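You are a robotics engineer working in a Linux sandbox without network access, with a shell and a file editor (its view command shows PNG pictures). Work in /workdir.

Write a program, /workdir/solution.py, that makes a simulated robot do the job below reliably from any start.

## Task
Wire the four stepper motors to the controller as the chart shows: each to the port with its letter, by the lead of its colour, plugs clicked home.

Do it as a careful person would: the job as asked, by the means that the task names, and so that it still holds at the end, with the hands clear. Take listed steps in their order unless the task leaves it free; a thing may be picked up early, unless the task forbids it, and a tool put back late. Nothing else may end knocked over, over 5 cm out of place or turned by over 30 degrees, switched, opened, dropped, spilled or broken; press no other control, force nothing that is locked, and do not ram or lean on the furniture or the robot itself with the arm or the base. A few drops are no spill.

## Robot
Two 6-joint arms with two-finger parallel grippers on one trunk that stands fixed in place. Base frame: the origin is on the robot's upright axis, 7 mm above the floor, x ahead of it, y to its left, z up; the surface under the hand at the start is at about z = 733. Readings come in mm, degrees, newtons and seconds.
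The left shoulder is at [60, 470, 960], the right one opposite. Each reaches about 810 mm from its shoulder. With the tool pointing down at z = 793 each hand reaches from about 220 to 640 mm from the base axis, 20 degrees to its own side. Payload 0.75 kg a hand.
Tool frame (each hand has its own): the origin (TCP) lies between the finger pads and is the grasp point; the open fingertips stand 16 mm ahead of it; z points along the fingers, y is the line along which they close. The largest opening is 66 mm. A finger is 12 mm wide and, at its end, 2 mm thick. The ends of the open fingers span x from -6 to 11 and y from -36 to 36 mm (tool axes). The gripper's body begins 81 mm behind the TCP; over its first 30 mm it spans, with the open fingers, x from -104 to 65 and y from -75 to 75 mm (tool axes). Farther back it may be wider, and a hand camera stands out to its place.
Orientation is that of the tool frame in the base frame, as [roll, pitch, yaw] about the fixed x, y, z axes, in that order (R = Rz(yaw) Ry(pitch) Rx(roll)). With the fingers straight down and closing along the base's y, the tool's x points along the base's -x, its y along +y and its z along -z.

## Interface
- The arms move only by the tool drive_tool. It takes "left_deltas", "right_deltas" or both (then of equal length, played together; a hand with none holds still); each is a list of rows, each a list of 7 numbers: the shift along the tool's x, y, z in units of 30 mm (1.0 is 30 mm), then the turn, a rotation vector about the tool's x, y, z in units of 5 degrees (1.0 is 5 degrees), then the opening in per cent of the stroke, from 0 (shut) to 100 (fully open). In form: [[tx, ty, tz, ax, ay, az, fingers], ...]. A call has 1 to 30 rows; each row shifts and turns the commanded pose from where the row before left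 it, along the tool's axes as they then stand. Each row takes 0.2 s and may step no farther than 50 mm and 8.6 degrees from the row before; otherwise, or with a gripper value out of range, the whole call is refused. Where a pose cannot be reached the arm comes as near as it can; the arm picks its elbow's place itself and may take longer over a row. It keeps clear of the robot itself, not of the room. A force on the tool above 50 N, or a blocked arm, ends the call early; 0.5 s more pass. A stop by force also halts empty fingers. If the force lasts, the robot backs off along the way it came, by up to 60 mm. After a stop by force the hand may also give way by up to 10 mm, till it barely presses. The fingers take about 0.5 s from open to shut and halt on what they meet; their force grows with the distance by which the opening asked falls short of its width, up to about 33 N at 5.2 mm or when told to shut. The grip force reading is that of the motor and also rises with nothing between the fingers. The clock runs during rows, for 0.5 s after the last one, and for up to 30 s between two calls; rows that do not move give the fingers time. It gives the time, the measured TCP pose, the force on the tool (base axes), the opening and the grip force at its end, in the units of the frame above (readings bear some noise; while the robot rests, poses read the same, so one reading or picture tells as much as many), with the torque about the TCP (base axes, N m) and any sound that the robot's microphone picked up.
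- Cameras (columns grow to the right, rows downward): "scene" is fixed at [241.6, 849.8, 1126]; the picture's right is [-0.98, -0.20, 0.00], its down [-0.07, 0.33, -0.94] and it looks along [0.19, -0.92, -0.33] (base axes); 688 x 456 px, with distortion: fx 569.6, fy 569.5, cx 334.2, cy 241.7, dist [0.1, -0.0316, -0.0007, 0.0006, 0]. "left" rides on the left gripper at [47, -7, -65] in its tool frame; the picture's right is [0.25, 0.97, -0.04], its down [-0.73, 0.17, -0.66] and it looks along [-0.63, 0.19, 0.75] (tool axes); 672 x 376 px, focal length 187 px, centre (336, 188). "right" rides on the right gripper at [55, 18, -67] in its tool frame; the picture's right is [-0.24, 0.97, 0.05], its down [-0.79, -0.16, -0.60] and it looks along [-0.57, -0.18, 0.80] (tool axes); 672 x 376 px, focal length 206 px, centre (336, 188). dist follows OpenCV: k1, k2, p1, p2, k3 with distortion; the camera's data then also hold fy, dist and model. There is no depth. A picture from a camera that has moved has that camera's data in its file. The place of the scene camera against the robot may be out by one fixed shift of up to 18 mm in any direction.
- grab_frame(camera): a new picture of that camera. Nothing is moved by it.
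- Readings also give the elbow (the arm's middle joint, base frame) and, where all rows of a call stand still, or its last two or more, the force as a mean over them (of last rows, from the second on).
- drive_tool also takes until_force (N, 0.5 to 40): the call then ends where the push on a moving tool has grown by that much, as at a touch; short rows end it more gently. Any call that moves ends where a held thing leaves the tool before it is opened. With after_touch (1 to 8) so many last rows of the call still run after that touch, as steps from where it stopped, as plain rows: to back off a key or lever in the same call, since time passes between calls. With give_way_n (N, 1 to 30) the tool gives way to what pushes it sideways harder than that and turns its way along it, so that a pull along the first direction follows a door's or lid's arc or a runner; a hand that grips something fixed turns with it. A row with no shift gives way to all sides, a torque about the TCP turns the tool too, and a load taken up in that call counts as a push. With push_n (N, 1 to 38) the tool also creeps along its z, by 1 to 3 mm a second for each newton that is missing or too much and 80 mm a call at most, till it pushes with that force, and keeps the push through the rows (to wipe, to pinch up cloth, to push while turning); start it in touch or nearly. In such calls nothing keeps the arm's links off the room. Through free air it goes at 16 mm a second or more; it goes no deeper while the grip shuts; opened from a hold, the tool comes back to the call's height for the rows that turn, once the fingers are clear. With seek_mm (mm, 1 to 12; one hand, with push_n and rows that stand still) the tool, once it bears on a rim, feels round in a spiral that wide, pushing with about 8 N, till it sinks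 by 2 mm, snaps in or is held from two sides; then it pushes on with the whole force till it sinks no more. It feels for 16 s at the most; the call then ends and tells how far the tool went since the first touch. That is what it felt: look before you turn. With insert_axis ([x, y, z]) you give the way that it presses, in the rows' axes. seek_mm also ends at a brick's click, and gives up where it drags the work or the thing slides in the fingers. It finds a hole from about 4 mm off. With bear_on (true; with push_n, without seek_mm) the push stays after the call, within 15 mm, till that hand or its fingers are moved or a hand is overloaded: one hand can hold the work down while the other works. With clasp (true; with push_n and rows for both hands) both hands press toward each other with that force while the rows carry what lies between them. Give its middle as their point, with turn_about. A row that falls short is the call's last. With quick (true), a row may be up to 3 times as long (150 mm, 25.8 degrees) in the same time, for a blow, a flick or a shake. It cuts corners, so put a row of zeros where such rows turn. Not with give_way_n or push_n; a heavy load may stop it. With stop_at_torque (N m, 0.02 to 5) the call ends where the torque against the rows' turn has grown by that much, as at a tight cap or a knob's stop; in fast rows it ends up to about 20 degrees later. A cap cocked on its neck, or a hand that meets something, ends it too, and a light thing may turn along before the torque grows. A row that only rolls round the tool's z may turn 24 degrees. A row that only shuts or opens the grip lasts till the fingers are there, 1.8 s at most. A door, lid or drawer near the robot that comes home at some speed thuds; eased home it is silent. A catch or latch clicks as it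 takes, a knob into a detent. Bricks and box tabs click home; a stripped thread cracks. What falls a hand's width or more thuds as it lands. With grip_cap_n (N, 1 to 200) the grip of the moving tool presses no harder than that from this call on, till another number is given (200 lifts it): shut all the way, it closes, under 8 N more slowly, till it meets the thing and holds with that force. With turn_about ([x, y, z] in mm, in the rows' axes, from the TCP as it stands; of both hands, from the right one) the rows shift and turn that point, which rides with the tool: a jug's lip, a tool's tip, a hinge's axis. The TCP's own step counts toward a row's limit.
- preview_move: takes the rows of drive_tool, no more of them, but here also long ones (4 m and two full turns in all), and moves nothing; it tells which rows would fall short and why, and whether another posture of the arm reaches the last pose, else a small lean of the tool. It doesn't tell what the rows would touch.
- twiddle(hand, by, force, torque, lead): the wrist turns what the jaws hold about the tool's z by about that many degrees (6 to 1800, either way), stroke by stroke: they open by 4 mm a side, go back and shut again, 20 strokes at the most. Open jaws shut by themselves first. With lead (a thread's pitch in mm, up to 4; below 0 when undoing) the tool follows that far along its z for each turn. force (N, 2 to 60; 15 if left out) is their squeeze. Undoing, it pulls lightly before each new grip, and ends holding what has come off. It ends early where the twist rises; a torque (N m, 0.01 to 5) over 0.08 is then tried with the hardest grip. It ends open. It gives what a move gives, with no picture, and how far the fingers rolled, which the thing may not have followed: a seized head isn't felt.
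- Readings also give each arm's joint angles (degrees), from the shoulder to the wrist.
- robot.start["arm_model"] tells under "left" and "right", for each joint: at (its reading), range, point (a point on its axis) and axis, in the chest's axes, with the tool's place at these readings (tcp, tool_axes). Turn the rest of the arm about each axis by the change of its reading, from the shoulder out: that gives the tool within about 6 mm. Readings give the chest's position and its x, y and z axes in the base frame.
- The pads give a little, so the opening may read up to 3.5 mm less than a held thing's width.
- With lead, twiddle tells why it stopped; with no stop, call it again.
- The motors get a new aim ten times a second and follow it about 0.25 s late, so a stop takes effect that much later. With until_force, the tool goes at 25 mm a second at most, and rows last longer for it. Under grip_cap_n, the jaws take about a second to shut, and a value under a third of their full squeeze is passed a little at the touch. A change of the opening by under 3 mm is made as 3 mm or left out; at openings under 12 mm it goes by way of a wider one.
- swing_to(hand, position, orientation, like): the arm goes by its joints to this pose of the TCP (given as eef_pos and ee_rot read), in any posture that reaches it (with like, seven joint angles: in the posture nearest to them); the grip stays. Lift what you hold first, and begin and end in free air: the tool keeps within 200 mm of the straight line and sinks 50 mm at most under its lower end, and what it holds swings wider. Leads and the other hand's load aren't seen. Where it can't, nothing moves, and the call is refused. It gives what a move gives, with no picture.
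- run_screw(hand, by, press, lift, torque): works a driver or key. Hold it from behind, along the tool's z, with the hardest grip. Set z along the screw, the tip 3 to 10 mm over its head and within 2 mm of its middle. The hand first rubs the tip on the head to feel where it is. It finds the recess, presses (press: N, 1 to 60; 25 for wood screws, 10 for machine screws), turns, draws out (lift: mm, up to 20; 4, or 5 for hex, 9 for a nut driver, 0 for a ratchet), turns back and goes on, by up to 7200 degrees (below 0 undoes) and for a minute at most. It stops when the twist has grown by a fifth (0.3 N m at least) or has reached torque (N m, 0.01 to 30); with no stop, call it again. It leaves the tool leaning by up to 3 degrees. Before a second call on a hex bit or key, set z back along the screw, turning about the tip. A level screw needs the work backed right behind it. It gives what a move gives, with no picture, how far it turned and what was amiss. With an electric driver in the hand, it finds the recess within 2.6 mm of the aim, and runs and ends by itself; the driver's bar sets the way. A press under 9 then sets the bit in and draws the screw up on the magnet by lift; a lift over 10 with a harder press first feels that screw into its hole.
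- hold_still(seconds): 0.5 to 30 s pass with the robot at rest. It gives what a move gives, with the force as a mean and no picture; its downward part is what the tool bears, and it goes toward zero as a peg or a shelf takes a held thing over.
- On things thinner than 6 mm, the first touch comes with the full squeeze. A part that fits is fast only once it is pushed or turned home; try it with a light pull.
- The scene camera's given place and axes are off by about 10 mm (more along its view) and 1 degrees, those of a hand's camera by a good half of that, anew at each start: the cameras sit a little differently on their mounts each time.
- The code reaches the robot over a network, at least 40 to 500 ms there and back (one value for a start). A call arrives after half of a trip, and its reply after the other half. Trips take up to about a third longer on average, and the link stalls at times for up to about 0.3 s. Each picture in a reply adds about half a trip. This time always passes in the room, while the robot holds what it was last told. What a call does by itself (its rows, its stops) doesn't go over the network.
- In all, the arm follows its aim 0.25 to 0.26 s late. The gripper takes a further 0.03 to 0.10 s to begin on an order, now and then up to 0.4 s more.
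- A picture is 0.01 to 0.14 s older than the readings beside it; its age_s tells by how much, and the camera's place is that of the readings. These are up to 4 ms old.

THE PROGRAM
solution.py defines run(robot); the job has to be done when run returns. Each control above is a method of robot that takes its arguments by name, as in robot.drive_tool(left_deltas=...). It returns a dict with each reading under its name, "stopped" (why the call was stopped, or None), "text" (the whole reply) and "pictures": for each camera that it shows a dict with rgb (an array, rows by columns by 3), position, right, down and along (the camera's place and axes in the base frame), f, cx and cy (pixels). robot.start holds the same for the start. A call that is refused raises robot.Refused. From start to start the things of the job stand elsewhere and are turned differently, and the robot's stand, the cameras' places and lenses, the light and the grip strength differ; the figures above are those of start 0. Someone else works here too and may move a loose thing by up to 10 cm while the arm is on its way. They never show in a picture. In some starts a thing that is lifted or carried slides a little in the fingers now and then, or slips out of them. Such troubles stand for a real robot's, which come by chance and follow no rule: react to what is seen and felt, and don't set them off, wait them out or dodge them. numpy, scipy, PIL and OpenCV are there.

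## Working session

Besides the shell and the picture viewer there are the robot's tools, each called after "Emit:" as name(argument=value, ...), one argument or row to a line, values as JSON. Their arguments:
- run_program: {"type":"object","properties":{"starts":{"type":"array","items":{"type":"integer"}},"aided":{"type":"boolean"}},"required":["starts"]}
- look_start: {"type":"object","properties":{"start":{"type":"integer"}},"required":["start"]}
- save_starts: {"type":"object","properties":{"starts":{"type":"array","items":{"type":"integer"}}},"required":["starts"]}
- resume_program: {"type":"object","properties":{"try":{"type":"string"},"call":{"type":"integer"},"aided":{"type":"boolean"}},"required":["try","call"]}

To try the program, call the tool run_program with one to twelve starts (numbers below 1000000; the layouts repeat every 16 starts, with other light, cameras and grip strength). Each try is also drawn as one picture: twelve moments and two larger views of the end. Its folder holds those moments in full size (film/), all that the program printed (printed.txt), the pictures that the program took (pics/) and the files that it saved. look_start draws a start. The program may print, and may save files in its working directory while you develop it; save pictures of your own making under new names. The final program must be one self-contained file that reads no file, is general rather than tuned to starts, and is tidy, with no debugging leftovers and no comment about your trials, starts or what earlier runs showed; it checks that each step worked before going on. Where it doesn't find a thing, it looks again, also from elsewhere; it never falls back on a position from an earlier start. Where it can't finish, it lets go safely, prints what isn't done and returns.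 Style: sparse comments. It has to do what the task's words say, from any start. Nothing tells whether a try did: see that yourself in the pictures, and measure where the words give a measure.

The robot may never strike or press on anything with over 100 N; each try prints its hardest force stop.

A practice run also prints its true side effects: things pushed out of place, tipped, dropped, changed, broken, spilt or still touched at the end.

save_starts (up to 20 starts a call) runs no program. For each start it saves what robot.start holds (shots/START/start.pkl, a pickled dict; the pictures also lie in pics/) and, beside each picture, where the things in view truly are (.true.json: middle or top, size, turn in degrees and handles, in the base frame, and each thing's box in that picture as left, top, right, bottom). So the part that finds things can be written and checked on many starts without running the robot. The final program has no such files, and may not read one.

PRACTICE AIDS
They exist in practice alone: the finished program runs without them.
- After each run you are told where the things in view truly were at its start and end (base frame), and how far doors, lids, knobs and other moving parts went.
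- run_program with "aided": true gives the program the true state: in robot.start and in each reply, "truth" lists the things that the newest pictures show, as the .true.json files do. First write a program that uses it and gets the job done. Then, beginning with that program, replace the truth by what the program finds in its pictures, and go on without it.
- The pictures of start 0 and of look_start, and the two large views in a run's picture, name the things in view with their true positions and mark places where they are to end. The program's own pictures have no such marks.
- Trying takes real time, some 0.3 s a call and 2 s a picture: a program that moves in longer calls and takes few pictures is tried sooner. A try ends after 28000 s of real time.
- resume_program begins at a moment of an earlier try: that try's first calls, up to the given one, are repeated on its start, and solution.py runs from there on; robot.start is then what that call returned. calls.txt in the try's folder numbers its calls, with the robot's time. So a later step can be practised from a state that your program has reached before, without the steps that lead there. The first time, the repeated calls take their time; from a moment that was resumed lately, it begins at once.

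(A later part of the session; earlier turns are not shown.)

```bash
cd /workdir && cat src/g_job.py | sed -n 1,400p
```

```text
# ---------------------------------------------------------------- the job

PINCH, TIPS = np.array([3.35, 0, 13]), [(-3.6, 0, TIP_Z), (8.3, 0, TIP_Z)]
NARROW, OPEN, WIDE = 19.0, 27.0, 44.0
NOSE, STAND_OFF, TRAVEL, LEAD_LENGTH = 9.0, 22.0, 150.0, 530.0
LYING, HELD, SEATED = (4, 4, 2, 2, 3, 10), (4, 0.7, 4, 0.3, 6, 1), (3, 0.7, 0.4, 1, 1, 2)
SEARCH = [(400, 110, 880, 0, 60), (370, 60, 880, -15, 60), (440, 170, 880, 0, 55), (340, 150, 930, 0, 55),
          (420, 40, 900, -25, 55)]
STUDY = [(-75, 230, 125, -25, 50), (-100, 200, 135, -50, 40), (-70, 170, 150, 0, 20), (-110, 170, 150, 90, 30),
         (-100, 140, 135, 55, 35), (-95, 70, 125, 20, 45), (-90, 130, 110, 0, 50)]


class End:
    """One end of a lead, and the socket that it belongs in."""

    def __init__(self, colour, row, letter, k):
        self.colour, self.row, self.letter, self.k = colour, row, letter, k
        self.place = self.other = None
        self.clicks = self.tries = self.misses = 0
        self.failures, self.rests = [], []

    def __str__(self):
        return f"{self.colour} lead to {self.letter} of the {self.row.name}"

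    @property
    def plugged(self):
        return self.k in self.row.taken

    @property
    def done(self):
        return self.plugged and self.clicks > 0

    def failed_at(self, point, radius):
        return sum(norm(point - p) < radius for p in self.failures)


def standing(T, height):
    """A tool pose, moved up or down till the fingertips are at this height."""
    return shifted(T, EZ * (height - apply(T, TIPS)[:, 2].min()))


def hold(lean, flip=0, back=15):
    """A plug's pose in the tool frame when pinched by its sides, the fingertips level with its underside."""
    return inv(standing(hand_pose((-back, 0, 0), flip, lean) @ pose(-PINCH), -7))


PLUGGING_HOLDS = [hold(40), hold(34), hold(45), hold(28), hold(45, back=21)]
MOVING_HOLDS = [hold(lean, flip, 13) for lean in (25, 10, 40, -5, -20) for flip in (0, 180)]


def raised(T, plug, up, back=0):
    return shifted(T, EZ * up - plug[:3, 0] * back)


def apart(A, B):
    return norm(A[:3, 3] - B[:3, 3])


def littered(view, end, patch):
    """Whether another lead shows on a grid of points."""
    return sum(view.at(colour, patch).mean() for colour in COLOURS if colour != end.colour) > 0.02


def covered(view, end):
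    """Whether another lead lies over an end's plug; after many tries that is put up with."""
    top = apply(end.place, level_grid(np.arange(-25.0, 5), np.arange(-6.0, 7), 6))
    return end.tries < 9 and littered(view, end, top)


def crowded(view, end, P):
    """Whether another lead passes close by a place for a plug."""
    return littered(view, end, apply(P, level_grid(np.arange(-45.0, 14, 2), np.arange(-20.0, 21, 2), -4)))


class Job:
    def __init__(self, robot):
        self.bench = Bench()
        left, right = self.arms = [Arm(robot, hand, self.bench) for hand in HANDS]
        left.partner, right.partner = right, left
        self.arm = self.ground = self.view = None
        self.ends, self.depths = [], {}
        self.hand = hand_points(OPEN)
        for row in ROWS:
            row.taken.clear()

    def socket(self, end):
        return self.bench.socket(end.row, end.k)

    # ---- getting about

    def park(self):
        if self.arm:
            self.travel(hand_pose((280, self.arm.side * 380, 1000), self.arm.side * 70, 10))
            self.arm = None

    def use(self, arm):
        if arm is not self.arm:
            self.park()
            self.arm = arm

    def travel(self, T):
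        """Moves the empty hand to a pose, crossing the bench above everything on it."""
        arm, top = self.arm, self.bench.height + TRAVEL
        if norm(arm.tool[:2, 3] - T[:2, 3]) < 20 and norm(unstep(inv(arm.tool) @ T)[3:]) < 20:
            return arm.go(T)
        up, over = (shifted(X, EZ * max(top - X[2, 3], 0)) for X in (arm.tool, T))
        if up[2, 3] > arm.tool[2, 3] + 8:
            arm.go(up)
        if arm.route(arm.tool, over) is None:
            arm.go(hand_pose((340, arm.side * 230, 940), arm.side * 90, 10))
        arm.go(over)
        if over[2, 3] > T[2, 3]:
            arm.go(T)

    def view_from(self, T, opening=WIDE, direct=False):
        """A picture from this pose, or from as far toward it as the arm got."""
        self.arm.opening = opening
        with contextlib.suppress(Trouble):
            (self.arm.go if direct else self.travel)(T)
        return self.arm.look()

    def nearer_first(self, point):
        return sorted(self.arms, key=lambda arm: norm(point - arm.chain.shoulder))

    # ---- looking the bench over

    def study(self, arm):
        """Views both rows from many postures, to learn where they are and how the arm's readings err."""
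        bench, side, views, missed = self.bench, arm.side, [], []

        def sight(T):
            views.append(self.view_from(T, STROKE, direct=True))
            missed.extend((views[-1], row) for row in ROWS if not bench.sight(views[-1], row))

        self.use(arm)
        for x, y, z, yaw, lean in SEARCH:
            if not bench.seen >= {arm, *ROWS}:
                sight(hand_pose((x, side * y, z), side * yaw, lean))
        if not bench.seen >= {arm, *ROWS}:
            raise Trouble("the controller and the motors weren't found")
        for x, y, z, yaw, lean in STUDY:
            T = hand_pose((bench.frame[0, 3] + x, side * y, bench.height + z), side * yaw, lean)
            if arm.reaches(T) and arm.route(arm.tool, T):
                sight(T)
        bench.sight_fingers(views)
        for view, row in missed:
            bench.sight(view, row)
        note(arm.error, bench.x[-10:], bench.height, arm.lag.T)  #dbg
        note("chi", [round(float(np.sum((t['whiten'] @ t['misfit'](bench.x[t['index']])) ** 2))) for t in bench.terms])  #dbg
        return views

    def read_row(self, row):
        for x, y, z in ((-110, 0, 110), (-140, 30, 110), (-80, -30, 100), (-170, 0, 130)):
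            T = self.bench.row_pose(row) @ hand_pose((x, y, z), 0, 60)
            if self.arm.reaches(T):
                view = self.view_from(T, STROKE, direct=True)
                self.bench.sight(view, row)
                tag = pose(np.array([row.tag_x, 0, row.tag_z]) * self.bench.size)
                letters = read_letters([letter_scores(view, self.bench.socket(row, k) @ tag, 14.5) for k in range(4)])
                if letters:
                    return letters
        raise Trouble(f"the letters on the {row.name} can't be read")

    def read_chart(self):
        """Gives each lead's colour with the letters of its port and its motor."""
        frame, best = self.bench.frame, np.zeros((2, 4, 4))
        poses = [frame @ hand_pose((x, y, z), 0, lean) for x, y, z, lean in (
            (-215, -50, 240, 99), (-190, -70, 270, 101), (-215, -90, 230, 92), (-160, -110, 250, 96))]
        for T in filter(self.arm.reaches, poses):
            scores = chart_scores(self.view_from(T), frame @ pose(EX * 130))
            best = np.where((scores.max(2) > best.max(2))[..., None], scores, best)
            ports, motors = map(read_letters, best)
            if ports and motors:
                return list(zip(COLOURS, ports, motors))
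        raise Trouble("the chart can't be read")

    def scan(self, arm, shift=0):
        self.use(arm)
        spots = ((320, 90, 0), (450, 260, 0), (300, 290, 0), (340, 390, 70))[:3 + (arm.side > 0)]
        poses = [hand_pose((x + shift, arm.side * y, self.bench.height + 185), arm.side * yaw, 15)
                 for x, y, yaw in spots]
        return [self.view_from(T) for T in poses if arm.reaches(T, 2)]

    def survey(self):
        left, right = self.arms
        for self.arm in self.arms:
            self.park()
        views = self.study(right)
        letters = [None, self.read_row(ROWS[1])]
        chart = self.read_chart()
        scans = self.scan(right)
        views += self.study(left)
        letters[0] = self.read_row(ROWS[0])
        scans += self.scan(left)
        self.ground = Ground(self.bench, views + scans)
        LOG["ground"] = self.ground.heights  #dbg
        for colour, *pair in chart:
            self.depths[colour] = self.ground.depth(self.ground.cord(colour, scans))
            a, b = (End(colour, row, letter, order.index(letter)) for row, letter, order in zip(ROWS, pair, letters))
            a.other, b.other = b, a
            self.ends += [a, b]
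        self.allot(scans)

    # ---- finding the plugs

    def loose_plugs(self, view, end, centre, reach):
        """Plugs of this lead that lie near a point, leaving out the ones in sockets."""
        eye = view.cam[:3, 3]
        plugs = find_plugs(view, end.colour, centre - reach, centre + reach)
        for seated in (end, end.other):
            if seated.plugged:
                ray = apply(self.socket(seated), -13 * EX) - eye
                plugs = [(s, P) for s, P in plugs if norm(np.cross(apply(P, -13 * EX) - eye, ray)) > 20 * norm(ray)]
        return [(score - norm(P[:2, 3] - eye[:2]) / 1500, P) for score, P in plugs]

    def likely_places(self, views, ends):
        """Where the loose plugs of a lead lie: at plug-like spots that have cord about them, else at the cord's end."""
        end, found = ends[0], []
        cord = self.ground.cord(end.colour, views)
        for score, P in (plug for view in views for plug in self.loose_plugs(view, end, view.cam[:3, 3], 300)):
            rings = np.isin(range(3, 8), norm(self.ground.grid[cord] - P[:3, 3]) // 20).sum()
            found.append((score + 0.06 * rings - 0.5 * sum(e.failed_at(P[:3, 3], 25) for e in ends), P))
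        places = [self.socket(end.other)] * end.other.plugged
        for score, P in sorted(found, key=lambda plug: -plug[0]):
            if score > 0.8 and all(35 < apart(P, Q) < LEAD_LENGTH + 40 for Q in places):
                places.append(P)
        if len(places) < 2:
            places.append(self.ground.cord_end(cord, (places or [self.socket(end.other)])[0][:3, 3]))
            note("CORD END")  #dbg
        return (places + [None])[end.other.plugged:2]

    def allot(self, views):
        """Gives each open end one of its lead's plugs, the left one to the socket on the left."""
        def way(pairs):
            return sum(apart(P, self.socket(end)) ** 2 for end, P in pairs if P is not None)

        for first in self.ends[::2]:
            if ends := [end for end in (first, first.other) if not end.plugged]:
                orders = itertools.permutations(self.likely_places(views, ends))
                for end, P in min((list(zip(ends, order)) for order in orders), key=way):
                    end.place = P
                    note("at", str(end), None if P is None else (P[:3, 3], round(heading(P))))  #dbg

    def spot(self, view, end):
        """Finds an end's plug near where it was last seen."""
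        plugs = [P for _, P in self.loose_plugs(view, end, end.place[:3, 3], 135)]
        if end.other.place is not None and not end.other.plugged:
            plugs = [P for P in plugs if apart(P, end.other.place) > apart(P, end.place) / 2]
        for P in sorted(plugs, key=lambda P: apart(P, end.place)) + [end.place]:
            P = fit_plug(view, end.colour, [P, P @ pose(EZ * 2, turn(EX * 90))], LYING)
            if P is not None:
                end.place = level(np.r_[P[:2, 3], self.bench.height + 7], heading(P))
                return True
        return False

    def peek(self, end):
        """Looks down on where an end's plug should be, and on the plugs about it. True if it is there."""
        p = np.r_[end.place[:2, 3], self.bench.height + TRAVEL]
        self.use(self.nearer_first(p)[0])
        poses = [level(p, self.arm.side * yaw) @ hand_pose((-back, 0, 0), 0, lean)
                 for back, lean in ((70, 25), (0, 5), (130, 45)) for yaw in (20, 75, -15, 120)]
        for T in [T for T in poses if self.arm.reaches(T)][end.misses % 2:][:2]:
            self.view = self.view_from(T)
            if self.spot(self.view, end):
                for other in self.ends:
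                    if other is not end and not other.plugged and other.place is not None:
                        if norm(other.place[:2, 3] - p[:2]) < 170:
                            self.spot(self.view, other)
                return True
        return False

    # ---- planning

    def path(self, arm, H, start, goal):
        """Tool poses that carry a plug, held as H, from start to goal without touching anything."""
        A, B = start @ inv(H), goal @ inv(H)
        if not (arm.reaches(A) and arm.reaches(B) and self.ground.clear([A, B], self.hand)):
            return None
        if abs((arm.joints_for(A) - arm.joints_for(B))[[3, 5]].sum()) > 215:
            return None
        laden = np.r_[self.hand, apply(H, corners((-30, -9, -9), (NOSE, 9, 7)))]
        for up, back in ((45, 15), (45, 60), (80, 25), (80, 70), (80, -10), (135, 45)):
            stops = [A, raised(A, start, up, back), raised(B, goal, max(up + start[2, 3] - goal[2, 3], 20), 10), B]
            legs = [arm.route(a, b) for a, b in zip(stops, stops[1:])]
            if all(legs) and arm.reaches(shifted(stops[1], EZ * (TRAVEL - up))):
                lift, cross, sink = (map(arm.true_tool, leg) for leg in legs)
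                if self.ground.clear([*lift, *sink], self.hand) and self.ground.clear(cross, laden):
                    return stops
        return None

    def plan_plugging(self, end, start):
        """An arm, a hold and a path that take a plug from start into its socket."""
        socket = self.socket(end)
        for margin, arm, H in itertools.product((9, 3), self.nearer_first(start[:3, 3]), PLUGGING_HOLDS):
            if arm.reaches(socket @ inv(H), margin):
                stops = self.path(arm, H, start, socket @ pose(-EX * (NOSE + STAND_OFF)))
                if stops:
                    return arm, H, stops
        return None

    def resting_places(self, end):
        """Free places on the mat from which a plug can be taken to its socket, even if its cord turns it a little."""
        start, socket, anchor = end.place, self.socket(end), self.socket(end.other)

        def effort(P):
            return (apart(P, start) + apart(P, socket) / 2 + abs(wrap(heading(P) - heading(start)))
                    + 150 * crowded(self.view, end, P) + 80 * sum(apart(P, Q) < 30 for Q in end.rests))

        places = [self.bench.frame @ level((x, y, 7), yaw) for x, y, yaw in
                  itertools.product(range(-225, -80, 35), range(-270, 230, 45), range(-120, 121, 30))]
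        places = [P for P in places if apart(P, start) > 25 and apart(P, anchor) < 440
                  and all(apart(P, Q) > 65 for Q in self.ground.plugs)]
        for play in (20, 0):
            for P in sorted(places, key=effort):
                if all(self.plan_plugging(end, P @ level((0, 0, 0), yaw)) for yaw in {play, -play}):
                    yield P

    def plan_moving(self, end):
        """An arm, a hold and a path that lay a plug down at a better place."""
        holds = [(arm, H) for H in MOVING_HOLDS for arm in self.nearer_first(end.place[:3, 3])
                 if arm.reaches(end.place @ inv(H)) and self.ground.clear([end.place @ inv(H)], self.hand)]
        for goal in itertools.islice(self.resting_places(end), 12 * bool(holds)):
            for arm, H in holds:
                stops = self.path(arm, H, end.place, goal)
                if stops:
                    return arm, H, stops
        return None

    # ---- picking up and laying down

    def lower(self, T, clearance=0):
        """Lowers the open fingers at T till their tips rest lightly on the mat, or just clear it."""
        arm, T = self.arm, standing(T, self.bench.height)
        for up in (19, 17, 16):
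            arm.glide(shifted(T, EZ * up))
            if norm(arm.tool[:2, 3] - T[:2, 3]) < 1.5:
                break
        for up in (10, clearance or 5):
            arm.glide(shifted(T, EZ * up), free=False)
            note("  up", up, arm.tool[:3, 3] - T[:3, 3], arm.force)  #dbg
        if arm.tool[2, 3] - T[2, 3] > 11.5:
            raise Trouble("something is in the fingers' way")
        for down in () if clearance else (1, 3, 5):
            arm.glide(shifted(T, -EZ * down), free=False)
            note("  down", down, arm.tool[:3, 3] - T[:3, 3], arm.force)  #dbg
            if arm.tool[2, 3] - T[2, 3] + down > 2:
                break

    def pinch(self, P, T, clearance):
        """Shuts the fingers on a plug that lies at P. Gives its pose in the tool frame."""
        self.lower(T, clearance)
        H = inv(T) @ P
        H = H @ step(unstep(inv(self.arm.tool @ H) @ P) * [1, 0, 1, 0, 1, 0])
        self.arm.grip(0)
        note("width", self.arm.width / self.bench.size, "clearance", clearance)  #dbg
        if not (self.grips(13) or self.grips(17)) or clearance and self.arm.width > 17.6 * self.bench.size:
            raise Trouble("the fingers didn't get its plug alone")
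        return H

    def pick(self, end, planned, over, plugging):
        """Pinches an end's plug and lifts it. Gives its pose in the tool frame."""
        arm, expected = self.arm, end.place
        arm.opening = WIDE
        self.travel(over)
        clearance = 0
        for first in (True, False):
            view = arm.look()
            if not (self.spot(view, end) or first):
                raise Trouble("its plug has gone")
            if apart(expected, end.place) > 12 or abs(heading(inv(expected) @ end.place)) > 20:
                raise Trouble("its plug has moved")
            if covered(view, end):
                raise Trouble("its plug lies under another lead")
            flanks = apply(end.place, level_grid(np.arange(-25.0, -5), np.arange(-15.0, 16), -5))
            clearance = 5.5 if littered(view, end, flanks) else clearance
            if first:
                arm.opening = OPEN
                arm.glide(shifted(end.place @ inv(planned), EZ * 25), pace=8)
        H = self.pinch(end.place, end.place @ inv(planned), clearance)
        if plugging and self.grips(17):
            H = self.see_held(arm.look(), end, H)
            P = arm.tool @ H
            T = standing(P @ inv(planned), self.bench.height)
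            if abs(unstep(inv(planned) @ H)[4]) > 8 and arm.reaches(T, 2) and self.ground.clear([T], self.hand):
                note("REGRASP")  #dbg
                arm.grip(OPEN)
                H = self.pinch(P, T, clearance)
                H = self.see_held(arm.look(), end, H)
        arm.go(over @ planned @ inv(H) if arm.reaches(over @ planned @ inv(H)) else over)
        return H

    def grips(self, width):
        return abs(self.arm.width - width * self.bench.size) < 1.6

    def see_held(self, view, end, H):
        """The held plug's pose in the tool frame; small changes in height and pitch are hard to see and count less."""
        if not self.grips(17):
            raise Trouble("its plug isn't between the fingers")
```

```bash
cd /workdir && cat src/g_job.py | sed -n 400,720p
```

```text
            raise Trouble("its plug isn't between the fingers")
        P, nose = self.arm.tool @ H, pose(EX * NOSE)
        guesses = [P @ step([x - 15, 0, 0, 0, pitch, 0]) @ pose(EX * 15)
                   for x, pitch in ((0, 0), (0, 14), (0, -14), (0, 28), (0, -28), (-6, 0), (6, 0))]
        seen = fit_plug(view, end.colour, guesses, HELD)
        if seen is None:
            raise Trouble("its plug has slipped in the fingers")
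        change = unstep(inv(P @ nose) @ seen @ nose)
        note("held", change)  #dbg
        if abs(change[4]) < 5:
            change[[0, 2, 4]] *= (0.5, 0.5, 0.2) if abs(change[2]) < 2.5 else (1, 1, 0.2)
        return H @ nose @ step(change) @ inv(nose)

    def let_go(self):
        arm = self.arm
        arm.grip(max(OPEN, min(arm.width + 8, WIDE)))
        arm.glide(shifted(arm.tool, EZ * 25 - arm.tool[:3, 2] * 20), pace=10)

    def set_down(self, end, H, T):
        """Lays the held plug on the mat; one that is held edgewise is rolled so that it tips flat."""
        arm, end.place = self.arm, T @ H
        end.rests.append(end.place)
        arm.go(shifted(T, EZ * 45))
        for roll in (60, -60) if self.grips(13) else ():
            rolled = end.place @ pose(R=turn(EX * roll)) @ inv(H)
            rolled = shifted(rolled, EZ * (self.bench.height + 6 - apply(rolled, self.hand)[:, 2].min()))
            if arm.route(arm.tool, rolled) and self.ground.clear([rolled], self.hand):
                arm.go(rolled)
                break
        else:
            arm.glide(shifted(T, EZ * 12), pace=10)
            arm.glide(shifted(T, EZ * 2), free=False)
        self.let_go()

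    def free_hand(self, end):
        """Gently gets rid of whatever the hand holds."""
        arm, frame = self.arm, self.bench.frame
        if arm is None or arm.tool[2, 3] > self.bench.height + 60 and arm.opening:
            return
        x, _, z = apply(inv(frame) @ arm.tool, PINCH)
        if arm.opening == 0 and arm.width > 1.5 and z > 16 and not end.plugged:
            arm.go(shifted(arm.tool, frame[:3, 0] * min(-110 - x, 0)))
            arm.glide(shifted(arm.tool, EZ * (11 - z)), free=False)
            end.place = level(apply(arm.tool, PINCH), heading(arm.tool))
        self.let_go()

    def cord_holds(self, end):
        """Middles and headings of straight bits of an end's cord, those near the plug and lying alone first."""
        plug, holds = apply(end.place, -13 * EX), []
        grid = level_grid(*(np.arange(c - 300, c + 300, 1.5) for c in plug[:2]), self.bench.height + 2)
        cord, span = grid[self.view.at(end.colour, grid) > 0.3], np.arange(-12.0, 13)
        for distance in range(36, 290, 9):
            piece = cord[abs(norm(cord - plug) - distance) < 9]
            if len(piece) > 12:
                centre = piece.mean(0)
                _, spread, axes = np.linalg.svd((piece - centre) / np.sqrt(len(piece)), full_matrices=False)
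                if spread[1] < 2.2 and spread[0] < 9:
                    near = sum(littered(self.view, end, centre + level_grid(span, span, z)) for z in (0, 15))
                    risk = distance + 90 * near + 200 * end.failed_at(centre, 15)
                    holds.append((risk, centre, np.degrees(np.arctan2(axes[0, 1], axes[0, 0]))))
        return [hold[1:] for hold in sorted(holds, key=lambda hold: hold[0])]

    def plan_dragging(self, end):
        """An arm, a tool pose at an end's cord, and a pull that draws the plug on to the open mat."""
        bench, hand, anchor = self.bench, hand_points(NARROW), self.socket(end.other)[:3, 3]

        def drawback(pull, centre):
            P, ahead = shifted(end.place, 0.85 * pull), end.place[:3, 3] - centre
            p = apply(inv(bench.frame), P[:3, 3])[:2]
            taut = end.other.plugged * max(norm(centre + pull - anchor) + norm(ahead) + 60 - LEAD_LENGTH, 0)
            return (norm(pull) + 70 * pull @ ahead / norm(pull) / norm(ahead) + 10 * taut
                    + 3 * norm(p - np.clip(p, (-190, -230), (-100, 230))) + 100 * crowded(self.view, end, P)
                    + 3 * sum(max(70 - apart(P, Q), 0) for Q in self.ground.plugs)
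                    + 150 * (not self.ground.clear([P @ inv(hold(30))], self.hand)))

        pulls = [turn(EZ * yaw)[:, 0] * length for length in (60, 90, 120) for yaw in range(0, 360, 30)]
        for centre, yaw in self.cord_holds(end):
            arms = self.nearer_first(centre)
            for skew, arm, flip, lean in itertools.product((0, 30, -30), arms, (0, 180), (0, 20, 35)):
                A = standing(hand_pose(centre, yaw + flip + skew, lean) @ pose(-PINCH), bench.height)
                low = shifted(A, EZ * 18)
                if self.ground.clear([A], hand) and arm.reaches(A) and arm.route(shifted(A, EZ * TRAVEL), low):
                    for pull in sorted(pulls, key=lambda pull: drawback(pull, centre))[:4]:
                        route = arm.route(low, shifted(low, pull))
                        if route and self.ground.clear(map(arm.true_tool, route), hand):
                            note("drag", norm(centre - end.place[:3, 3]), centre, centre + pull, arm.hand, skew, lean)  #dbg
                            return arm, A, pull
        raise Trouble("its plug is out of the hand's reach")

    def drag(self, end):
        """Draws a plug out of a tight spot by its cord."""
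        arm, T, pull = self.plan_dragging(end)
        end.failures.append(apply(T, PINCH))
        self.use(arm)
        arm.opening = NARROW
        self.travel(shifted(T, EZ * 30))
        self.lower(T)
        arm.grip(0)
        note("cord width", arm.width)  #dbg
        if not 0.8 < arm.width < 4.5:
            raise Trouble("the fingers didn't get its cord alone")
        arm.go(shifted(T, EZ * 18))
        arm.glide(shifted(T, EZ * 18 + pull), pace=10)
        arm.glide(shifted(T, EZ * 6 + pull))
        end.place = shifted(end.place, 0.85 * pull)
        end.failures.pop()
        self.let_go()

    # ---- plugging in

    def see_socket(self, view, end):
        fit, socket = self.bench.find(view, end.row), self.socket(end)
        return pose(apply(view.cam @ fit.T, end.row.port(end.k, fit.size)), socket[:3, :3]) if fit else socket

    def push(self, end, socket, tip, force, rock=0.0):
        """Pushes the held plug at a socket, rocking it by some degrees. Gives the tip's place in the socket."""
        arm, pivot = self.arm, pose(apply(self.arm.tool, tip), socket[:3, :3])
        moves = [(0.7, 0, 0, 0, *tilt) for tilt in ((rock, 0), (0, rock), (-rock, 0), (0, -rock), (0, 0)) if rock]
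        poses = [pivot @ step(move) @ inv(pivot) @ arm.tool for move in (*moves, (1.7, 0, 0, 0, 0, 0))]
        text = arm.press(tip, socket[:3, 0] * force, poses)
        end.clicks += "snap" in text or "click" in text
        note("  push", force, rock, apply(inv(socket) @ arm.tool, tip), arm.force, arm.chain.joints(arm.aim) - arm.q)  #dbg
        return apply(inv(socket) @ arm.tool, tip)

    def push_home(self, end, socket, tip, earlier_clicks=0):
        """Pushes a plug whose nose is in the socket harder and harder, till it clicks."""
        arm, force = self.arm, 14
        start = apply(inv(socket) @ arm.tool, tip)
        for n in range(11):
            last = end.clicks > earlier_clicks
            now = self.push(end, socket, tip, force, 0 if last else 1.5 + n / 8)
            if last or now[0] > NOSE + 4 or norm((now - start)[1:]) > 4:
                break
            force += np.clip((44 - norm(arm.force)) / 2, -2, 3) * (force < 32)
        arm.relax()

    def feel_for_mouth(self, end, socket, nose):
        """Brings the plug's tip up to the socket, each time where the mouth is likeliest, till it sinks in."""
        arm, tip, aim = self.arm, nose[:3, 3], (0, 0.4)
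        face = level_grid(*[np.arange(-6, 6.1, 0.25)] * 2, 0)[..., :2]
        untried = np.ones(face.shape[:2])
        for _ in range(5):
            track = []
            for x in (-7, -5, -3, -1.4, 0, 1.3):
                arm.glide(socket @ pose((x, *aim)) @ inv(nose), free=x < -2)
                track.append(apply(inv(socket) @ arm.tool, tip))
                note("  creep", x, track[-1])  #dbg
            light, _, firm = (self.push(end, socket, tip, force, rock) for force, rock in ((4, 0), (8, 1), (12, 0)))
            note("PROBE", np.array(aim), light, firm)  #dbg
            if firm[0] > min(max(light[0] + 1.2, 1.8), 4.5):
                return True
            for p in (*track, light, firm):
                untried[(norm(face - p[1:]) < 1.2) & (p[0] > light[0] - 0.7)] = 0.1
            # A tip that is lower than it looked is also farther ahead, and meets the face early.
            likely = np.exp(-0.5 * norm((face - (0, 1.6 * (0.4 - light[0]))) / (1.0, 1.6)) ** 2)
            aim = face.reshape(-1, 2)[cv2.blur(untried * likely, (9, 9)).argmax()]
            arm.relax()
            arm.press(tip, -socket[:3, 0], [shifted(arm.tool, -socket[:3, 0] * x) for x in (2, 5)])
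            arm.glide(socket @ pose((-11, *aim)) @ inv(nose), free=False)
        return False

    def insert(self, end, H):
        """Lines the held plug up with its socket and pushes it in. Gives False if it stays out."""
        arm, nose, socket = self.arm, pose(EX * NOSE * self.bench.size), self.socket(end)

        def at(x):
            return socket @ pose(EX * x) @ inv(H @ nose)

        end.clicks = 0
        for _ in range(3):
            if not self.ground.clear([at(-5)], self.hand) or not arm.reaches(at(NOSE), 1):
                break
            arm.go(at(-STAND_OFF))
            arm.glide(at(-11), pace=3)
            view = arm.look()
            socket, before, H = self.see_socket(view, end), H, self.see_held(view, end, H)
            if norm(unstep(inv(before) @ H)) < 5 and self.feel_for_mouth(end, socket, H @ nose):
                self.push_home(end, socket, (H @ nose)[:3, 3])
                depth = (inv(socket) @ arm.tool @ H @ nose)[0, 3]
                note("INSERT", end.clicks > 0, depth, arm.q)  #dbg
                if end.clicks or abs(depth - NOSE) < 3.5:
                    return True
                arm.press(PINCH, -socket[:3, 0] * 3, [at(0), at(-5)])
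                arm.glide(at(-STAND_OFF), free=False)
        return False

    def inspect(self, end):
        """Checks a plug in its socket, and presses it again if it hasn't clicked or stands out."""
        socket, arms = self.socket(end), sorted(self.arms, key=lambda arm: arm is not self.arm)
        arm, H = next((arm, H) for margin, arm, H in itertools.product((9, 3, -np.inf), arms, PLUGGING_HOLDS)
                      if arm.reaches(socket @ inv(H), margin))
        self.use(arm)
        for last in (False, False, True):
            arm.opening = WIDE
            self.travel(raised(socket @ inv(H), socket, 30, 15))
            view = arm.look()
            socket = self.see_socket(view, end)
            P = fit_plug(view, end.colour, [socket, socket @ pose(-EX * 5)], SEATED, seated=True)
            if P is None:
                end.row.taken.discard(end.k)
                end.place, end.clicks = None, 0
                raise Trouble("its plug isn't in the socket")
            gap = -(inv(socket) @ P)[0, 3]
            note("GAP", str(end), gap, end.clicks)  #dbg
            if gap < 1.8 and end.clicks or last:
                end.clicks *= gap < 1.8
                return
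            arm.opening, T = OPEN, socket @ pose(-EX * gap) @ inv(H)
            for up in (20, 10, 2):
                arm.glide(shifted(T, EZ * up))
            arm.grip(0)
            if self.grips(17):
                self.push_home(end, socket, apply(inv(arm.tool) @ socket, EX * (NOSE - gap)), end.clicks)
            self.let_go()

    # ---- the whole

    def work_on(self, end):
        """Takes the next step with an end: plugs it in, or brings its plug to where that can be done."""
        if end.plugged:
            return self.inspect(end)
        if end.place is not None and end.misses % 5 == 4:
            end.failures.append(end.place[:3, 3])
            end.place = None
        seen = end.place is not None and self.peek(end)
        if not seen:
            arms = sorted(self.arms, key=lambda arm: arm is not self.arm)
            self.allot([view for arm in arms for view in self.scan(arm, (-40, 0, 50)[end.tries % 3])])
            if end.place is None:
                raise Trouble("its plug wasn't found")
            seen = self.peek(end)
        self.ground.plugs = [e.place for e in self.ends if e is not end and e.place is not None]
        seen = seen and end.misses % 5 < 2 and not covered(self.view, end)
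        plugging = seen and self.plan_plugging(end, end.place)
        plan = plugging or seen and self.plan_moving(end)
        note("WORK", str(end), end.place[:3, 3], heading(end.place), "PLUG" if plugging else "MOVE" if plan else "DRAG", plan and plan[0].hand, plan and round(np.degrees(np.arccos(-plan[1][2, 2]))))  #dbg
        if not plan:
            return self.drag(end)
        arm, planned, stops = plan
        self.use(arm)
        H = self.pick(end, planned, stops[1], plugging)
        arm.go(stops[2])
        if not plugging:
            return self.set_down(end, planned, stops[3])
        if not self.grips(13) and self.insert(end, H):
            end.row.taken.add(end.k)
            end.place = self.socket(end)
            self.let_go()
            return self.inspect(end)
        end.place = self.socket(end)
        for P in self.resting_places(end):
            if arm.route(arm.tool, P @ inv(planned)) and self.ground.clear([P @ inv(planned)], self.hand):
                arm.go(stops[2])
                return self.set_down(end, planned, P @ inv(planned))
        raise Trouble("its plug wouldn't go in")

    def attempt(self, action, end):
        try:
            action(end)
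            end.misses = 0
        except Trouble as trouble:
            print(f"{end}: {trouble}")
            note("TROUBLE", trouble)  #dbg
            end.misses += 1
            for _ in range(3):
                with contextlib.suppress(Trouble):
                    return self.free_hand(end)

    def urgency(self, end):
        """Lead by lead from the back of the bench, the more exposed plug first; crowded and awkward ones wait."""
        if end.place is None:
            return -(end.tries // 4), -1
        others = [e.place for e in self.ends if e is not end and e.place is not None]
        free = not touches(apply(end.place @ inv(hold(10)), self.hand), others)
        p = end.place[:3, 3]
        exposure = max(-self.ground.value(self.ground.inland, p), apply(inv(self.bench.frame), p)[1] - 320)
        return -(end.tries // 4), free, end.tries % 4 > 0, end.other.plugged, self.depths[end.colour], exposure

    @property
    def popped(self):
        """Whether a plug has been heard to come out."""
        return any(arm.popped for arm in self.arms)

    def inspect_all(self):
        """Gives True if all the plugs that were put in are still home."""
        for arm in self.arms:
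            arm.popped = False
        plugged = sorted((end for end in self.ends if end.plugged), key=lambda end: self.socket(end)[1, 3])
        for end in plugged:
            self.attempt(self.inspect, end)
        return all(end.done for end in plugged) and not self.popped

    def wire(self):
        for _ in range(4):
            while open_ends := [end for end in self.ends if not end.done and end.tries < 24]:
                end = max(open_ends, key=self.urgency)
                end.tries += 1 + 3 * end.plugged
                self.attempt(self.work_on, end)
                if self.popped:
                    self.inspect_all()
            if self.inspect_all():
                return


def run(robot):
    job = Job(robot)
    try:
        with contextlib.suppress(Trouble):
            job.survey()
        if not job.ends:
            job.survey()
        job.wire()
    except Trouble as trouble:
        print("Giving up:", trouble)
    with contextlib.suppress(Trouble):
        job.park()
    missing = [str(end) for end in job.ends if not end.done] if job.ends else ["all leads"]
    print("Not done: " + ", ".join(missing) if missing else "All eight plugs are home.")
```

```bash
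cd /workdir && cat src/a_geom.py src/e_arm.py src/f_ground.py src/z_dev.py
```

```text
"""Wires four stepper motors to their controller as the wall chart shows."""
import contextlib
import itertools
import time

import cv2
import numpy as np
from scipy.spatial.transform import Rotation

HANDS = ("left", "right")
SIDE = {"left": 1, "right": -1}
EX, EY, EZ = np.eye(3)


# ---------------------------------------------------------------- geometry

def turn(vector):
    """Rotation matrix of a rotation vector in degrees."""
    return cv2.Rodrigues(np.radians(np.asarray(vector, float)))[0]


def turn_of(R):
    return Rotation.from_matrix(R).as_rotvec(degrees=True)


def pose(p=(0, 0, 0), R=None):
    T = np.eye(4)
    T[:3, 3] = p
    if R is not None:
        T[:3, :3] = R
    return T


def inv(T):
    return pose(-T[:3, :3].T @ T[:3, 3], T[:3, :3].T)


def apply(T, points):
    return np.asarray(points, float) @ T[:3, :3].T + T[:3, 3]


def step(x):
    return pose(x[:3], turn(x[3:6]))


def unstep(T):
    return np.r_[T[:3, 3], turn_of(T[:3, :3])]


def shifted(T, offset):
    return pose(T[:3, 3] + offset, T[:3, :3])


def level(p, yaw):
    return pose(p, turn(EZ * yaw))


def heading(T):
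    return float(np.degrees(np.arctan2(T[1, 0], T[0, 0])))


def wrap(angle):
    return (angle + 180) % 360 - 180


def hand_pose(p, yaw, lean):
    """Tool pose with the camera side toward yaw and the fingers leaning that way from straight down."""
    return pose(p, turn(EZ * yaw) @ turn(-EY * lean) @ np.diag([1.0, -1, -1]))


def between(A, B, t):
    return pose(A[:3, 3] + t * (B[:3, 3] - A[:3, 3]), A[:3, :3] @ turn(t * turn_of(A[:3, :3].T @ B[:3, :3])))


def norm(v):
    return np.linalg.norm(v, axis=-1)


def jacobian(fun, x, h=1e-4):
    r = fun(x)
    return r, np.stack([(fun(x + d) - r) / h for d in np.eye(len(x)) * h], 1)


def hidden(eye, points, boxes):
    """Which points are behind one of the boxes (low corner, high corner) as seen from eye."""
    ray = eye - points
    ray = np.where(np.abs(ray) < 1e-9, 1e-9, ray)
    out = np.zeros(len(points), bool)
    for low, high in boxes:
        a, b = (np.add(low, 0.05) - points) / ray, (np.subtract(high, 0.05) - points) / ray
        out |= np.maximum(np.minimum(a, b).max(1), 0) < np.minimum(np.maximum(a, b).min(1), 1)
    return out


def corners(low, high):
    return np.array(list(itertools.product(*zip(low, high))), float)



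# ---------------------------------------------------------------- moving an arm

STROKE = 66.0
ROW_UNITS = np.array([30, 30, 30, 5, 5, 5.0])
STIFFNESS = np.array([55, 230, 210, 80, 150, 10.0])
FRICTION = np.array([0.25, 0.65, 0.58, 0.28, 0.28, 0.3])
WAIST_TORQUE = 5.3
HULL = np.array([(x, side * y, z) for side in (1, -1) for x, y, z in (
    (-100, 15, -112), (-32, 53, -74), (32, 53, -74), (-42, 71, -137), (42, 71, -137), (5, 36, 0), (-25, 25, -200))])
DECK_EDGE, DECK_TOP, COLUMN_RADIUS = 186.0, 897.0, 115.0


class Trouble(Exception):
    """A step didn't go as it should."""


class Arm:
    """Moves one arm to true poses, allowing for its reading errors and the friction in its joints.

    A joint comes to rest behind its command by a sag plus its friction, taken the way it last went.
    Both, in degrees, are tracked by a Kalman filter.
    """

    def __init__(self, robot, hand, bench):
        self.robot, self.hand, self.side, self.bench = robot, hand, SIDE[hand], bench
        self.chain = Chain(robot.start["arm_model"][hand], np.round(robot.start["chest position"]))
        self.mat_tint, self.opening, self.partner, self.popped = np.array([-0.28, -0.1]), STROKE, None, False
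        self.lag = np.c_[np.zeros(6), FRICTION]
        self.restart(robot.start)

    def restart(self, reply):
        self.read(reply)
        self.aim, self.command, self.way = self.chain.tool(self.q), self.q, np.zeros(6)
        self.doubt = np.tile(np.diag([0.4, 0.1]) ** 2, (6, 1, 1))

    def read(self, reply):
        position, angles, joints, self.width, force = (
            reply[f"{self.hand}_{key}"] for key in ("eef_pos", "ee_rot", "joint angles", "width", "contact_force"))
        q = self.chain.joints(pose(position, Rotation.from_euler("xyz", angles, degrees=True).as_matrix()))
        joints = np.array(joints)[JOINTS]
        self.q, self.force = q if abs(q - joints).max() < 2 else joints, np.array(force)

    @property
    def error(self):
        return self.bench.x[self.bench.of_arm[self.hand]]

    def true_tool(self, q, error=None):
        error = self.error if error is None else error
        return self.chain.tool(q + error[:6] + error[6:12] * self.chain.weight(q))

    @property
    def tool(self):
        return self.true_tool(self.q)

    def joints_for(self, T):
        """The joint readings at which the tool is truly at T."""
        q = self.chain.joints(T) - self.error[:6]
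        return q - self.error[6:12] * self.chain.weight(q)

    def room(self, q):
        """How far a posture keeps off the joints' limits, the straight elbow and wrist, and the robot's body."""
        room = np.minimum(q - self.chain.range[:, 0], self.chain.range[:, 1] - q) * [1, 3, 1, 1, 1, 1]
        p = apply(self.chain.tool(q), HULL)
        deck = np.maximum(p[:, 0] - DECK_EDGE, p[:, 2] - DECK_TOP)
        column = norm((p - self.chain.shoulder)[:, :2]) - COLUMN_RADIUS + 0.6 * np.maximum(p[:, 2] - DECK_TOP, 0)
        return min(*room, q[4] - 6, (q[2] + self.error[2] - self.chain.crank) / 4, deck.min(), column.min())

    def reaches(self, T, margin=4):
        return self.room(self.joints_for(T)) > margin

    def lines(self, A, B):
        """Postures along a straight line: turning the shortest way, or the way the wrist's joints go."""
        qa, qb, move = self.chain.joints(A), self.chain.joints(B), unstep(inv(A) @ B)
        n = int(max(norm(move[:3]) / 24, norm(move[3:]) / 7, abs(qb - qa).max() / 9) + 1)
        parts = np.arange(n + 1) / n
        direct = [between(A, B, t) for t in parts]
        by_joints = (pose(T[:3, 3], self.chain.tool(qa + t * (qb - qa))[:3, :3]) for t, T in zip(parts, direct))
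        for poses in (direct, by_joints):
            postures = [self.joints_for(T) for T in poses]
            if abs(np.diff(postures, axis=0)).max() < 40:
                yield postures[1:]

    def route(self, A, B):
        """Postures along a straight line; None if one is out of reach."""
        return next((line for line in self.lines(A, B) if min(map(self.room, line)) > 1.5), None)

    def drive(self, commands):
        """Commands these postures one after the other. Gives the replies' text."""
        aims, text = [self.aim], ""
        for command in commands:
            start, goal = aims[-1], self.chain.tool(np.clip(command, *(self.chain.range + [0.5, -0.5]).T))
            move = unstep(inv(start) @ goal)
            n = int(max(norm(move[:3]) / 40, norm(move[3:]) / 8) + 1)
            aims += [between(start, goal, (k + 1) / n) for k in range(n)]
        for part in (aims[k:k + 31] for k in range(0, len(aims) - 1, 30)):
            rows = [[*(unstep(inv(a) @ b) / ROW_UNITS).round(7).tolist(), 100 * self.opening / STROKE]
                    for a, b in zip(part, part[1:])]
            try:
                reply = self.robot.drive_tool(**{self.hand + "_deltas": rows})
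            except self.robot.Refused as refusal:
                raise Trouble(f"a move of the {self.hand} arm was refused ({refusal})") from refusal
            self.aim = part[-1]
            self.read(reply)
            text += reply["text"]
            self.popped |= "pop" in text
            trace(self, reply, {})  #dbg
            if reply["stopped"] or "out of reach" in text:
                self.restart(reply)
                self.partner.restart(reply)
                raise Trouble(f"the {self.hand} arm was stopped ({reply['stopped'] or 'out of reach'})")
        return text

    def lead(self, postures):
        """Commands that bring the joints through these postures; none turns back for a trifle."""
        rest, commands = self.q, []
        for q in postures:
            moving = abs(q - rest) > np.where(np.sign(q - rest) == self.way, 0.02, 0.1)
            self.way, rest = np.where(moving, np.sign(q - rest), self.way), np.where(moving, q, rest)
            self.command = np.where(moving, q + self.lag[:, 0] + self.way * self.lag[:, 1], self.command)
            commands.append(self.command)
        return commands

    def follow(self, postures, free=True):
        """Goes through these postures and, in free air, learns from where the joints come to rest."""
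        start, before = self.q, self.command
        self.drive(self.lead(postures))
        distance = abs(postures[-1] - start).max()
        self.doubt += np.diag([0.025 + 0.004 * min(distance, 50), 0.01 + 0.001 * min(distance, 50)]) ** 2
        noise = min(0.1 + 0.05 * distance / len(postures), 0.3)
        for j in np.flatnonzero((self.command != before) & free):
            h, P = np.array([1, self.way[j]]), self.doubt[j]
            gain = P @ h / (h @ P @ h + noise ** 2)
            self.lag[j] += gain * np.clip(self.command[j] - self.q[j] - h @ self.lag[j], -1, 1)
            self.doubt[j] = P - np.outer(gain, h @ P)
        self.lag = np.clip(self.lag, [-3, 0.05], [3, 1.5])

    def go(self, T):
        """A free move, in a straight line as far as the arm allows."""
        postures = self.route(self.tool, T) or next(self.lines(self.tool, T), None)
        self.follow(postures or np.linspace(self.q, self.joints_for(T), 40)[1:])

    def glide(self, T, pace=5.0, free=True):
        """A short, slow move."""
        start = self.tool
        n = int(norm(T[:3, 3] - start[:3, 3]) / pace + 1)
        self.follow([self.joints_for(between(start, T, (k + 1) / n)) for k in range(n)], free)

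    def press(self, point, force, poses):
        """Goes through these poses with the soft joints so bent that the tool's point exerts a force.

        What would bend the waist too far is made up by pushing along the arm.
        """
        lever = self.chain.lever(self.q, apply(self.tool, point))[:, :3]
        aside = np.cross(EZ, force)
        excess = lever[0] @ force - np.clip(lever[0] @ force, -WAIST_TORQUE, WAIST_TORQUE)
        if excess:
            force = force - aside * excess / (lever[0] @ aside)
        commands = [self.chain.joints(self.aim)]
        for command in self.lead([self.joints_for(T) for T in poses]):
            command = command + np.degrees(lever @ force / STIFFNESS)
            commands += list(np.linspace(commands[-1], command, int(abs(command - commands[-1])[0] / 0.6) + 2)[1:])
        return self.drive(commands[1:])

    def relax(self):
        """Takes the load off the joints where the arm stands."""
        self.command, self.way = self.q + self.lag[:, 0], np.zeros(6)
        self.drive(np.linspace(self.chain.joints(self.aim), self.command, 7)[1:])

    def grip(self, opening):
        self.opening = opening
        self.drive([self.command] * 3)

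    def look(self):
        """A picture, taken late enough not to date from the last move."""
        time.sleep(0.3)
        reply = self.robot.grab_frame(camera=self.hand)
        view = View(reply["pictures"][self.hand], self)
        keep(view, reply)  #dbg
        return view


# ---------------------------------------------------------------- what stands in the hand's way

def skin(near, far, spacing=7):
    """Points all over the sides of a prism between two outlines."""
    def fill(a, b):
        return np.linspace(a, b, int(norm(a - b).max() / spacing) + 2)

    rings = fill(np.array(near, float), np.array(far, float))
    return np.concatenate([fill(ring[k - 1], ring[k])[1:] for ring in rings for k in range(len(ring))])


def hand_points(opening):
    parts = []
    for side in (1, -1):
        sections = [s[[0, 1, 3, 2]] for s in finger_sections(opening, side)]
        parts += [skin(near, far, 5) for near, far in zip(sections, sections[1:])]
    for half, outline in ((62, ((-30, -81), (30, -81), (30, -150), (-30, -150))),
                          (30, ((30, -56), (72, -56), (72, -110), (30, -110))),
                          (23, ((-102, -94), (-60, -78), (-30, -110), (-113, -116)))):
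        parts.append(skin(*([(x, y, z) for x, z in outline] for y in (half, -half))))
    return np.concatenate(parts)


def touches(points, plugs):
    low = points[points[:, 2] < max((P[2, 3] for P in plugs), default=0) + 6]
    return any((abs(apply(inv(P), low) + [13, 0, 3]) < [19, 7.5, 9]).all(1).any() for P in plugs)


def disc(radius):
    return cv2.getStructuringElement(cv2.MORPH_ELLIPSE, (2 * radius + 1,) * 2)


class Ground:
    """Heights over the bench: the rows by their shapes, and anything else that isn't mat or lead as tall."""
    mm, tall = 3.0, 120.0
    xs, ys = np.arange(0, 720, mm), np.arange(-560, 680, mm)

    def __init__(self, bench, views):
        self.bench, self.plugs = bench, []
        self.grid = level_grid(self.xs, self.ys, bench.height + 3)
        flat = cv2.medianBlur(self.mosaic("flat", views, 4), 5) > 0.45
        x, y, _ = np.moveaxis(apply(inv(bench.frame), self.grid), -1, 0)
        front = -150 - (flat & (abs(y) < 200) & (x < -150)).sum() * self.mm ** 2 / 400
        right = -(flat & (abs(x + 160) < 100) & (y < 0)).sum() * self.mm ** 2 / 200
        self.inland = np.minimum(x - front, y - right)
        note("edges", front, right)  #dbg
        by_rows = (x > -18) & (y < 275) & (y > -310)
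        things = np.uint8(~flat & (self.inland > 3) & ~by_rows)
        things = cv2.dilate(cv2.erode(things, disc(2)), disc(3))
        heights = np.float32(np.where(things, self.tall, -2))
        heights[x > 115] = 1000
        for row in ROWS:
            for box in sorted(row.boxes(bench.size), key=lambda box: box[1, 2]):
                points = apply(bench.row_pose(row), corners(*box))
                fill_hull(heights, self.cells(points), float(points[:, 2].max() - bench.height + 3))
        self.heights = cv2.dilate(heights, disc(1))

    def mosaic(self, name, views, sharpness):
        """A map of the whole bench; the views that look down most steeply on a place count most."""
        votes = total = 0
        for view in views:
            sight = view.cam[:3, 3] - self.grid
            weight = view.at("clear", self.grid) * (sight[..., 2] / norm(sight)) ** sharpness
            votes, total = votes + weight * view.at(name, self.grid), total + weight
        return np.float32(votes / (total + 0.1 ** sharpness))

    def cord(self, colour, views):
        return (self.mosaic(colour, views, 16) > 0.25) & (self.inland > 0) & (self.heights < self.tall)

    def depth(self, cord):
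        """How far back a cord lies where it passes the rows."""
        p = apply(inv(self.bench.frame), self.grid[cord])
        return np.mean([*p[(abs(p[:, 1]) < 225) & (p[:, 0] < 0), 0], 0])

    def cord_end(self, cord, start):
        """Follows a cord from near start to where it is last seen."""
        if not cord.any():
            return None
        band = cv2.dilate(np.uint8(cord), disc(3))
        _, labels = cv2.connectedComponents(band)
        cord = cord & (labels == np.bincount(labels[cord]).argmax())
        distance = np.where(cord, norm(self.grid - start), np.inf)
        reached = np.uint8(distance == distance.min())
        last = reached > 0
        while (cord & (reached == 0)).any():
            last = cord & (reached == 0)
            reached = cv2.dilate(reached, np.ones((3, 3), np.uint8)) & band
        return pose(self.grid[last][0])

    def cells(self, points):
        return (points[..., :2] - [self.xs[0], self.ys[0]]) / self.mm

    def value(self, image, points):
        c, r = np.clip(np.round(self.cells(points)), 0, [len(self.xs) - 1, len(self.ys) - 1]).astype(int).T
        return image[r, c]

    def clear(self, poses, points):
        """Whether these points of the tool keep off everything, the other plugs too, in all these poses."""
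        return not any((p[:, 2] - self.bench.height < self.value(self.heights, p)).any() or touches(p, self.plugs)
                       for p in (apply(T, points) for T in poses))


import pickle, time as _time, traceback
np.set_printoptions(precision=2, suppress=True, linewidth=220)
LOG = {"views": [], "moves": []}
CLOCK = [0.0, 0]
def note(*a):
    with open("notes.txt", "a") as f:
        print("%6.1f #%d" % tuple(CLOCK), *[round(float(x), 2) if isinstance(x, (float, np.floating)) else x for x in a], file=f)
def trace(arm, reply, options):
    CLOCK[0] = reply["time"]; CLOCK[1] += 1
    extra = [l for l in reply["text"].split("\n") if not l.startswith(("time", "left_", "right_", "chest", "left joints", "right joints", "stops so far"))]
    if extra: note("TEXT", extra)
    LOG["moves"].append(dict(hand=arm.hand, aim=arm.aim, q=arm.q, force=arm.force, width=arm.width, t=reply["time"], options=options, n=CLOCK[1], moment=reply[arm.hand + "_moment"], lag=arm.lag.copy(), truth=[t for t in reply.get("truth") or [] if "plug" in t["name"]]))
def keep(view, reply):
    CLOCK[1] += 1
    view.truth = reply.get("truth"); view.n = CLOCK[1]
    LOG["views"].append(dict(hand=view.arm.hand, q=view.q, width=view.width, x=view.arm.bench.x.copy(), n=CLOCK[1], truth=view.truth, tint=view.arm.mat_tint,
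                             pic={k: v for k, v in reply["pictures"][view.arm.hand].items() if k != "rgb"}))
_run = run
def run(robot):
    LOG["model"] = robot.start["arm_model"]; t = _time.process_time()
    try:
        _run(robot)
    except Exception:
        traceback.print_exc(file=__import__("sys").stdout); raise
    finally:
        note("cpu", _time.process_time() - t)
        pickle.dump(LOG, open("log.pkl", "wb"))
```

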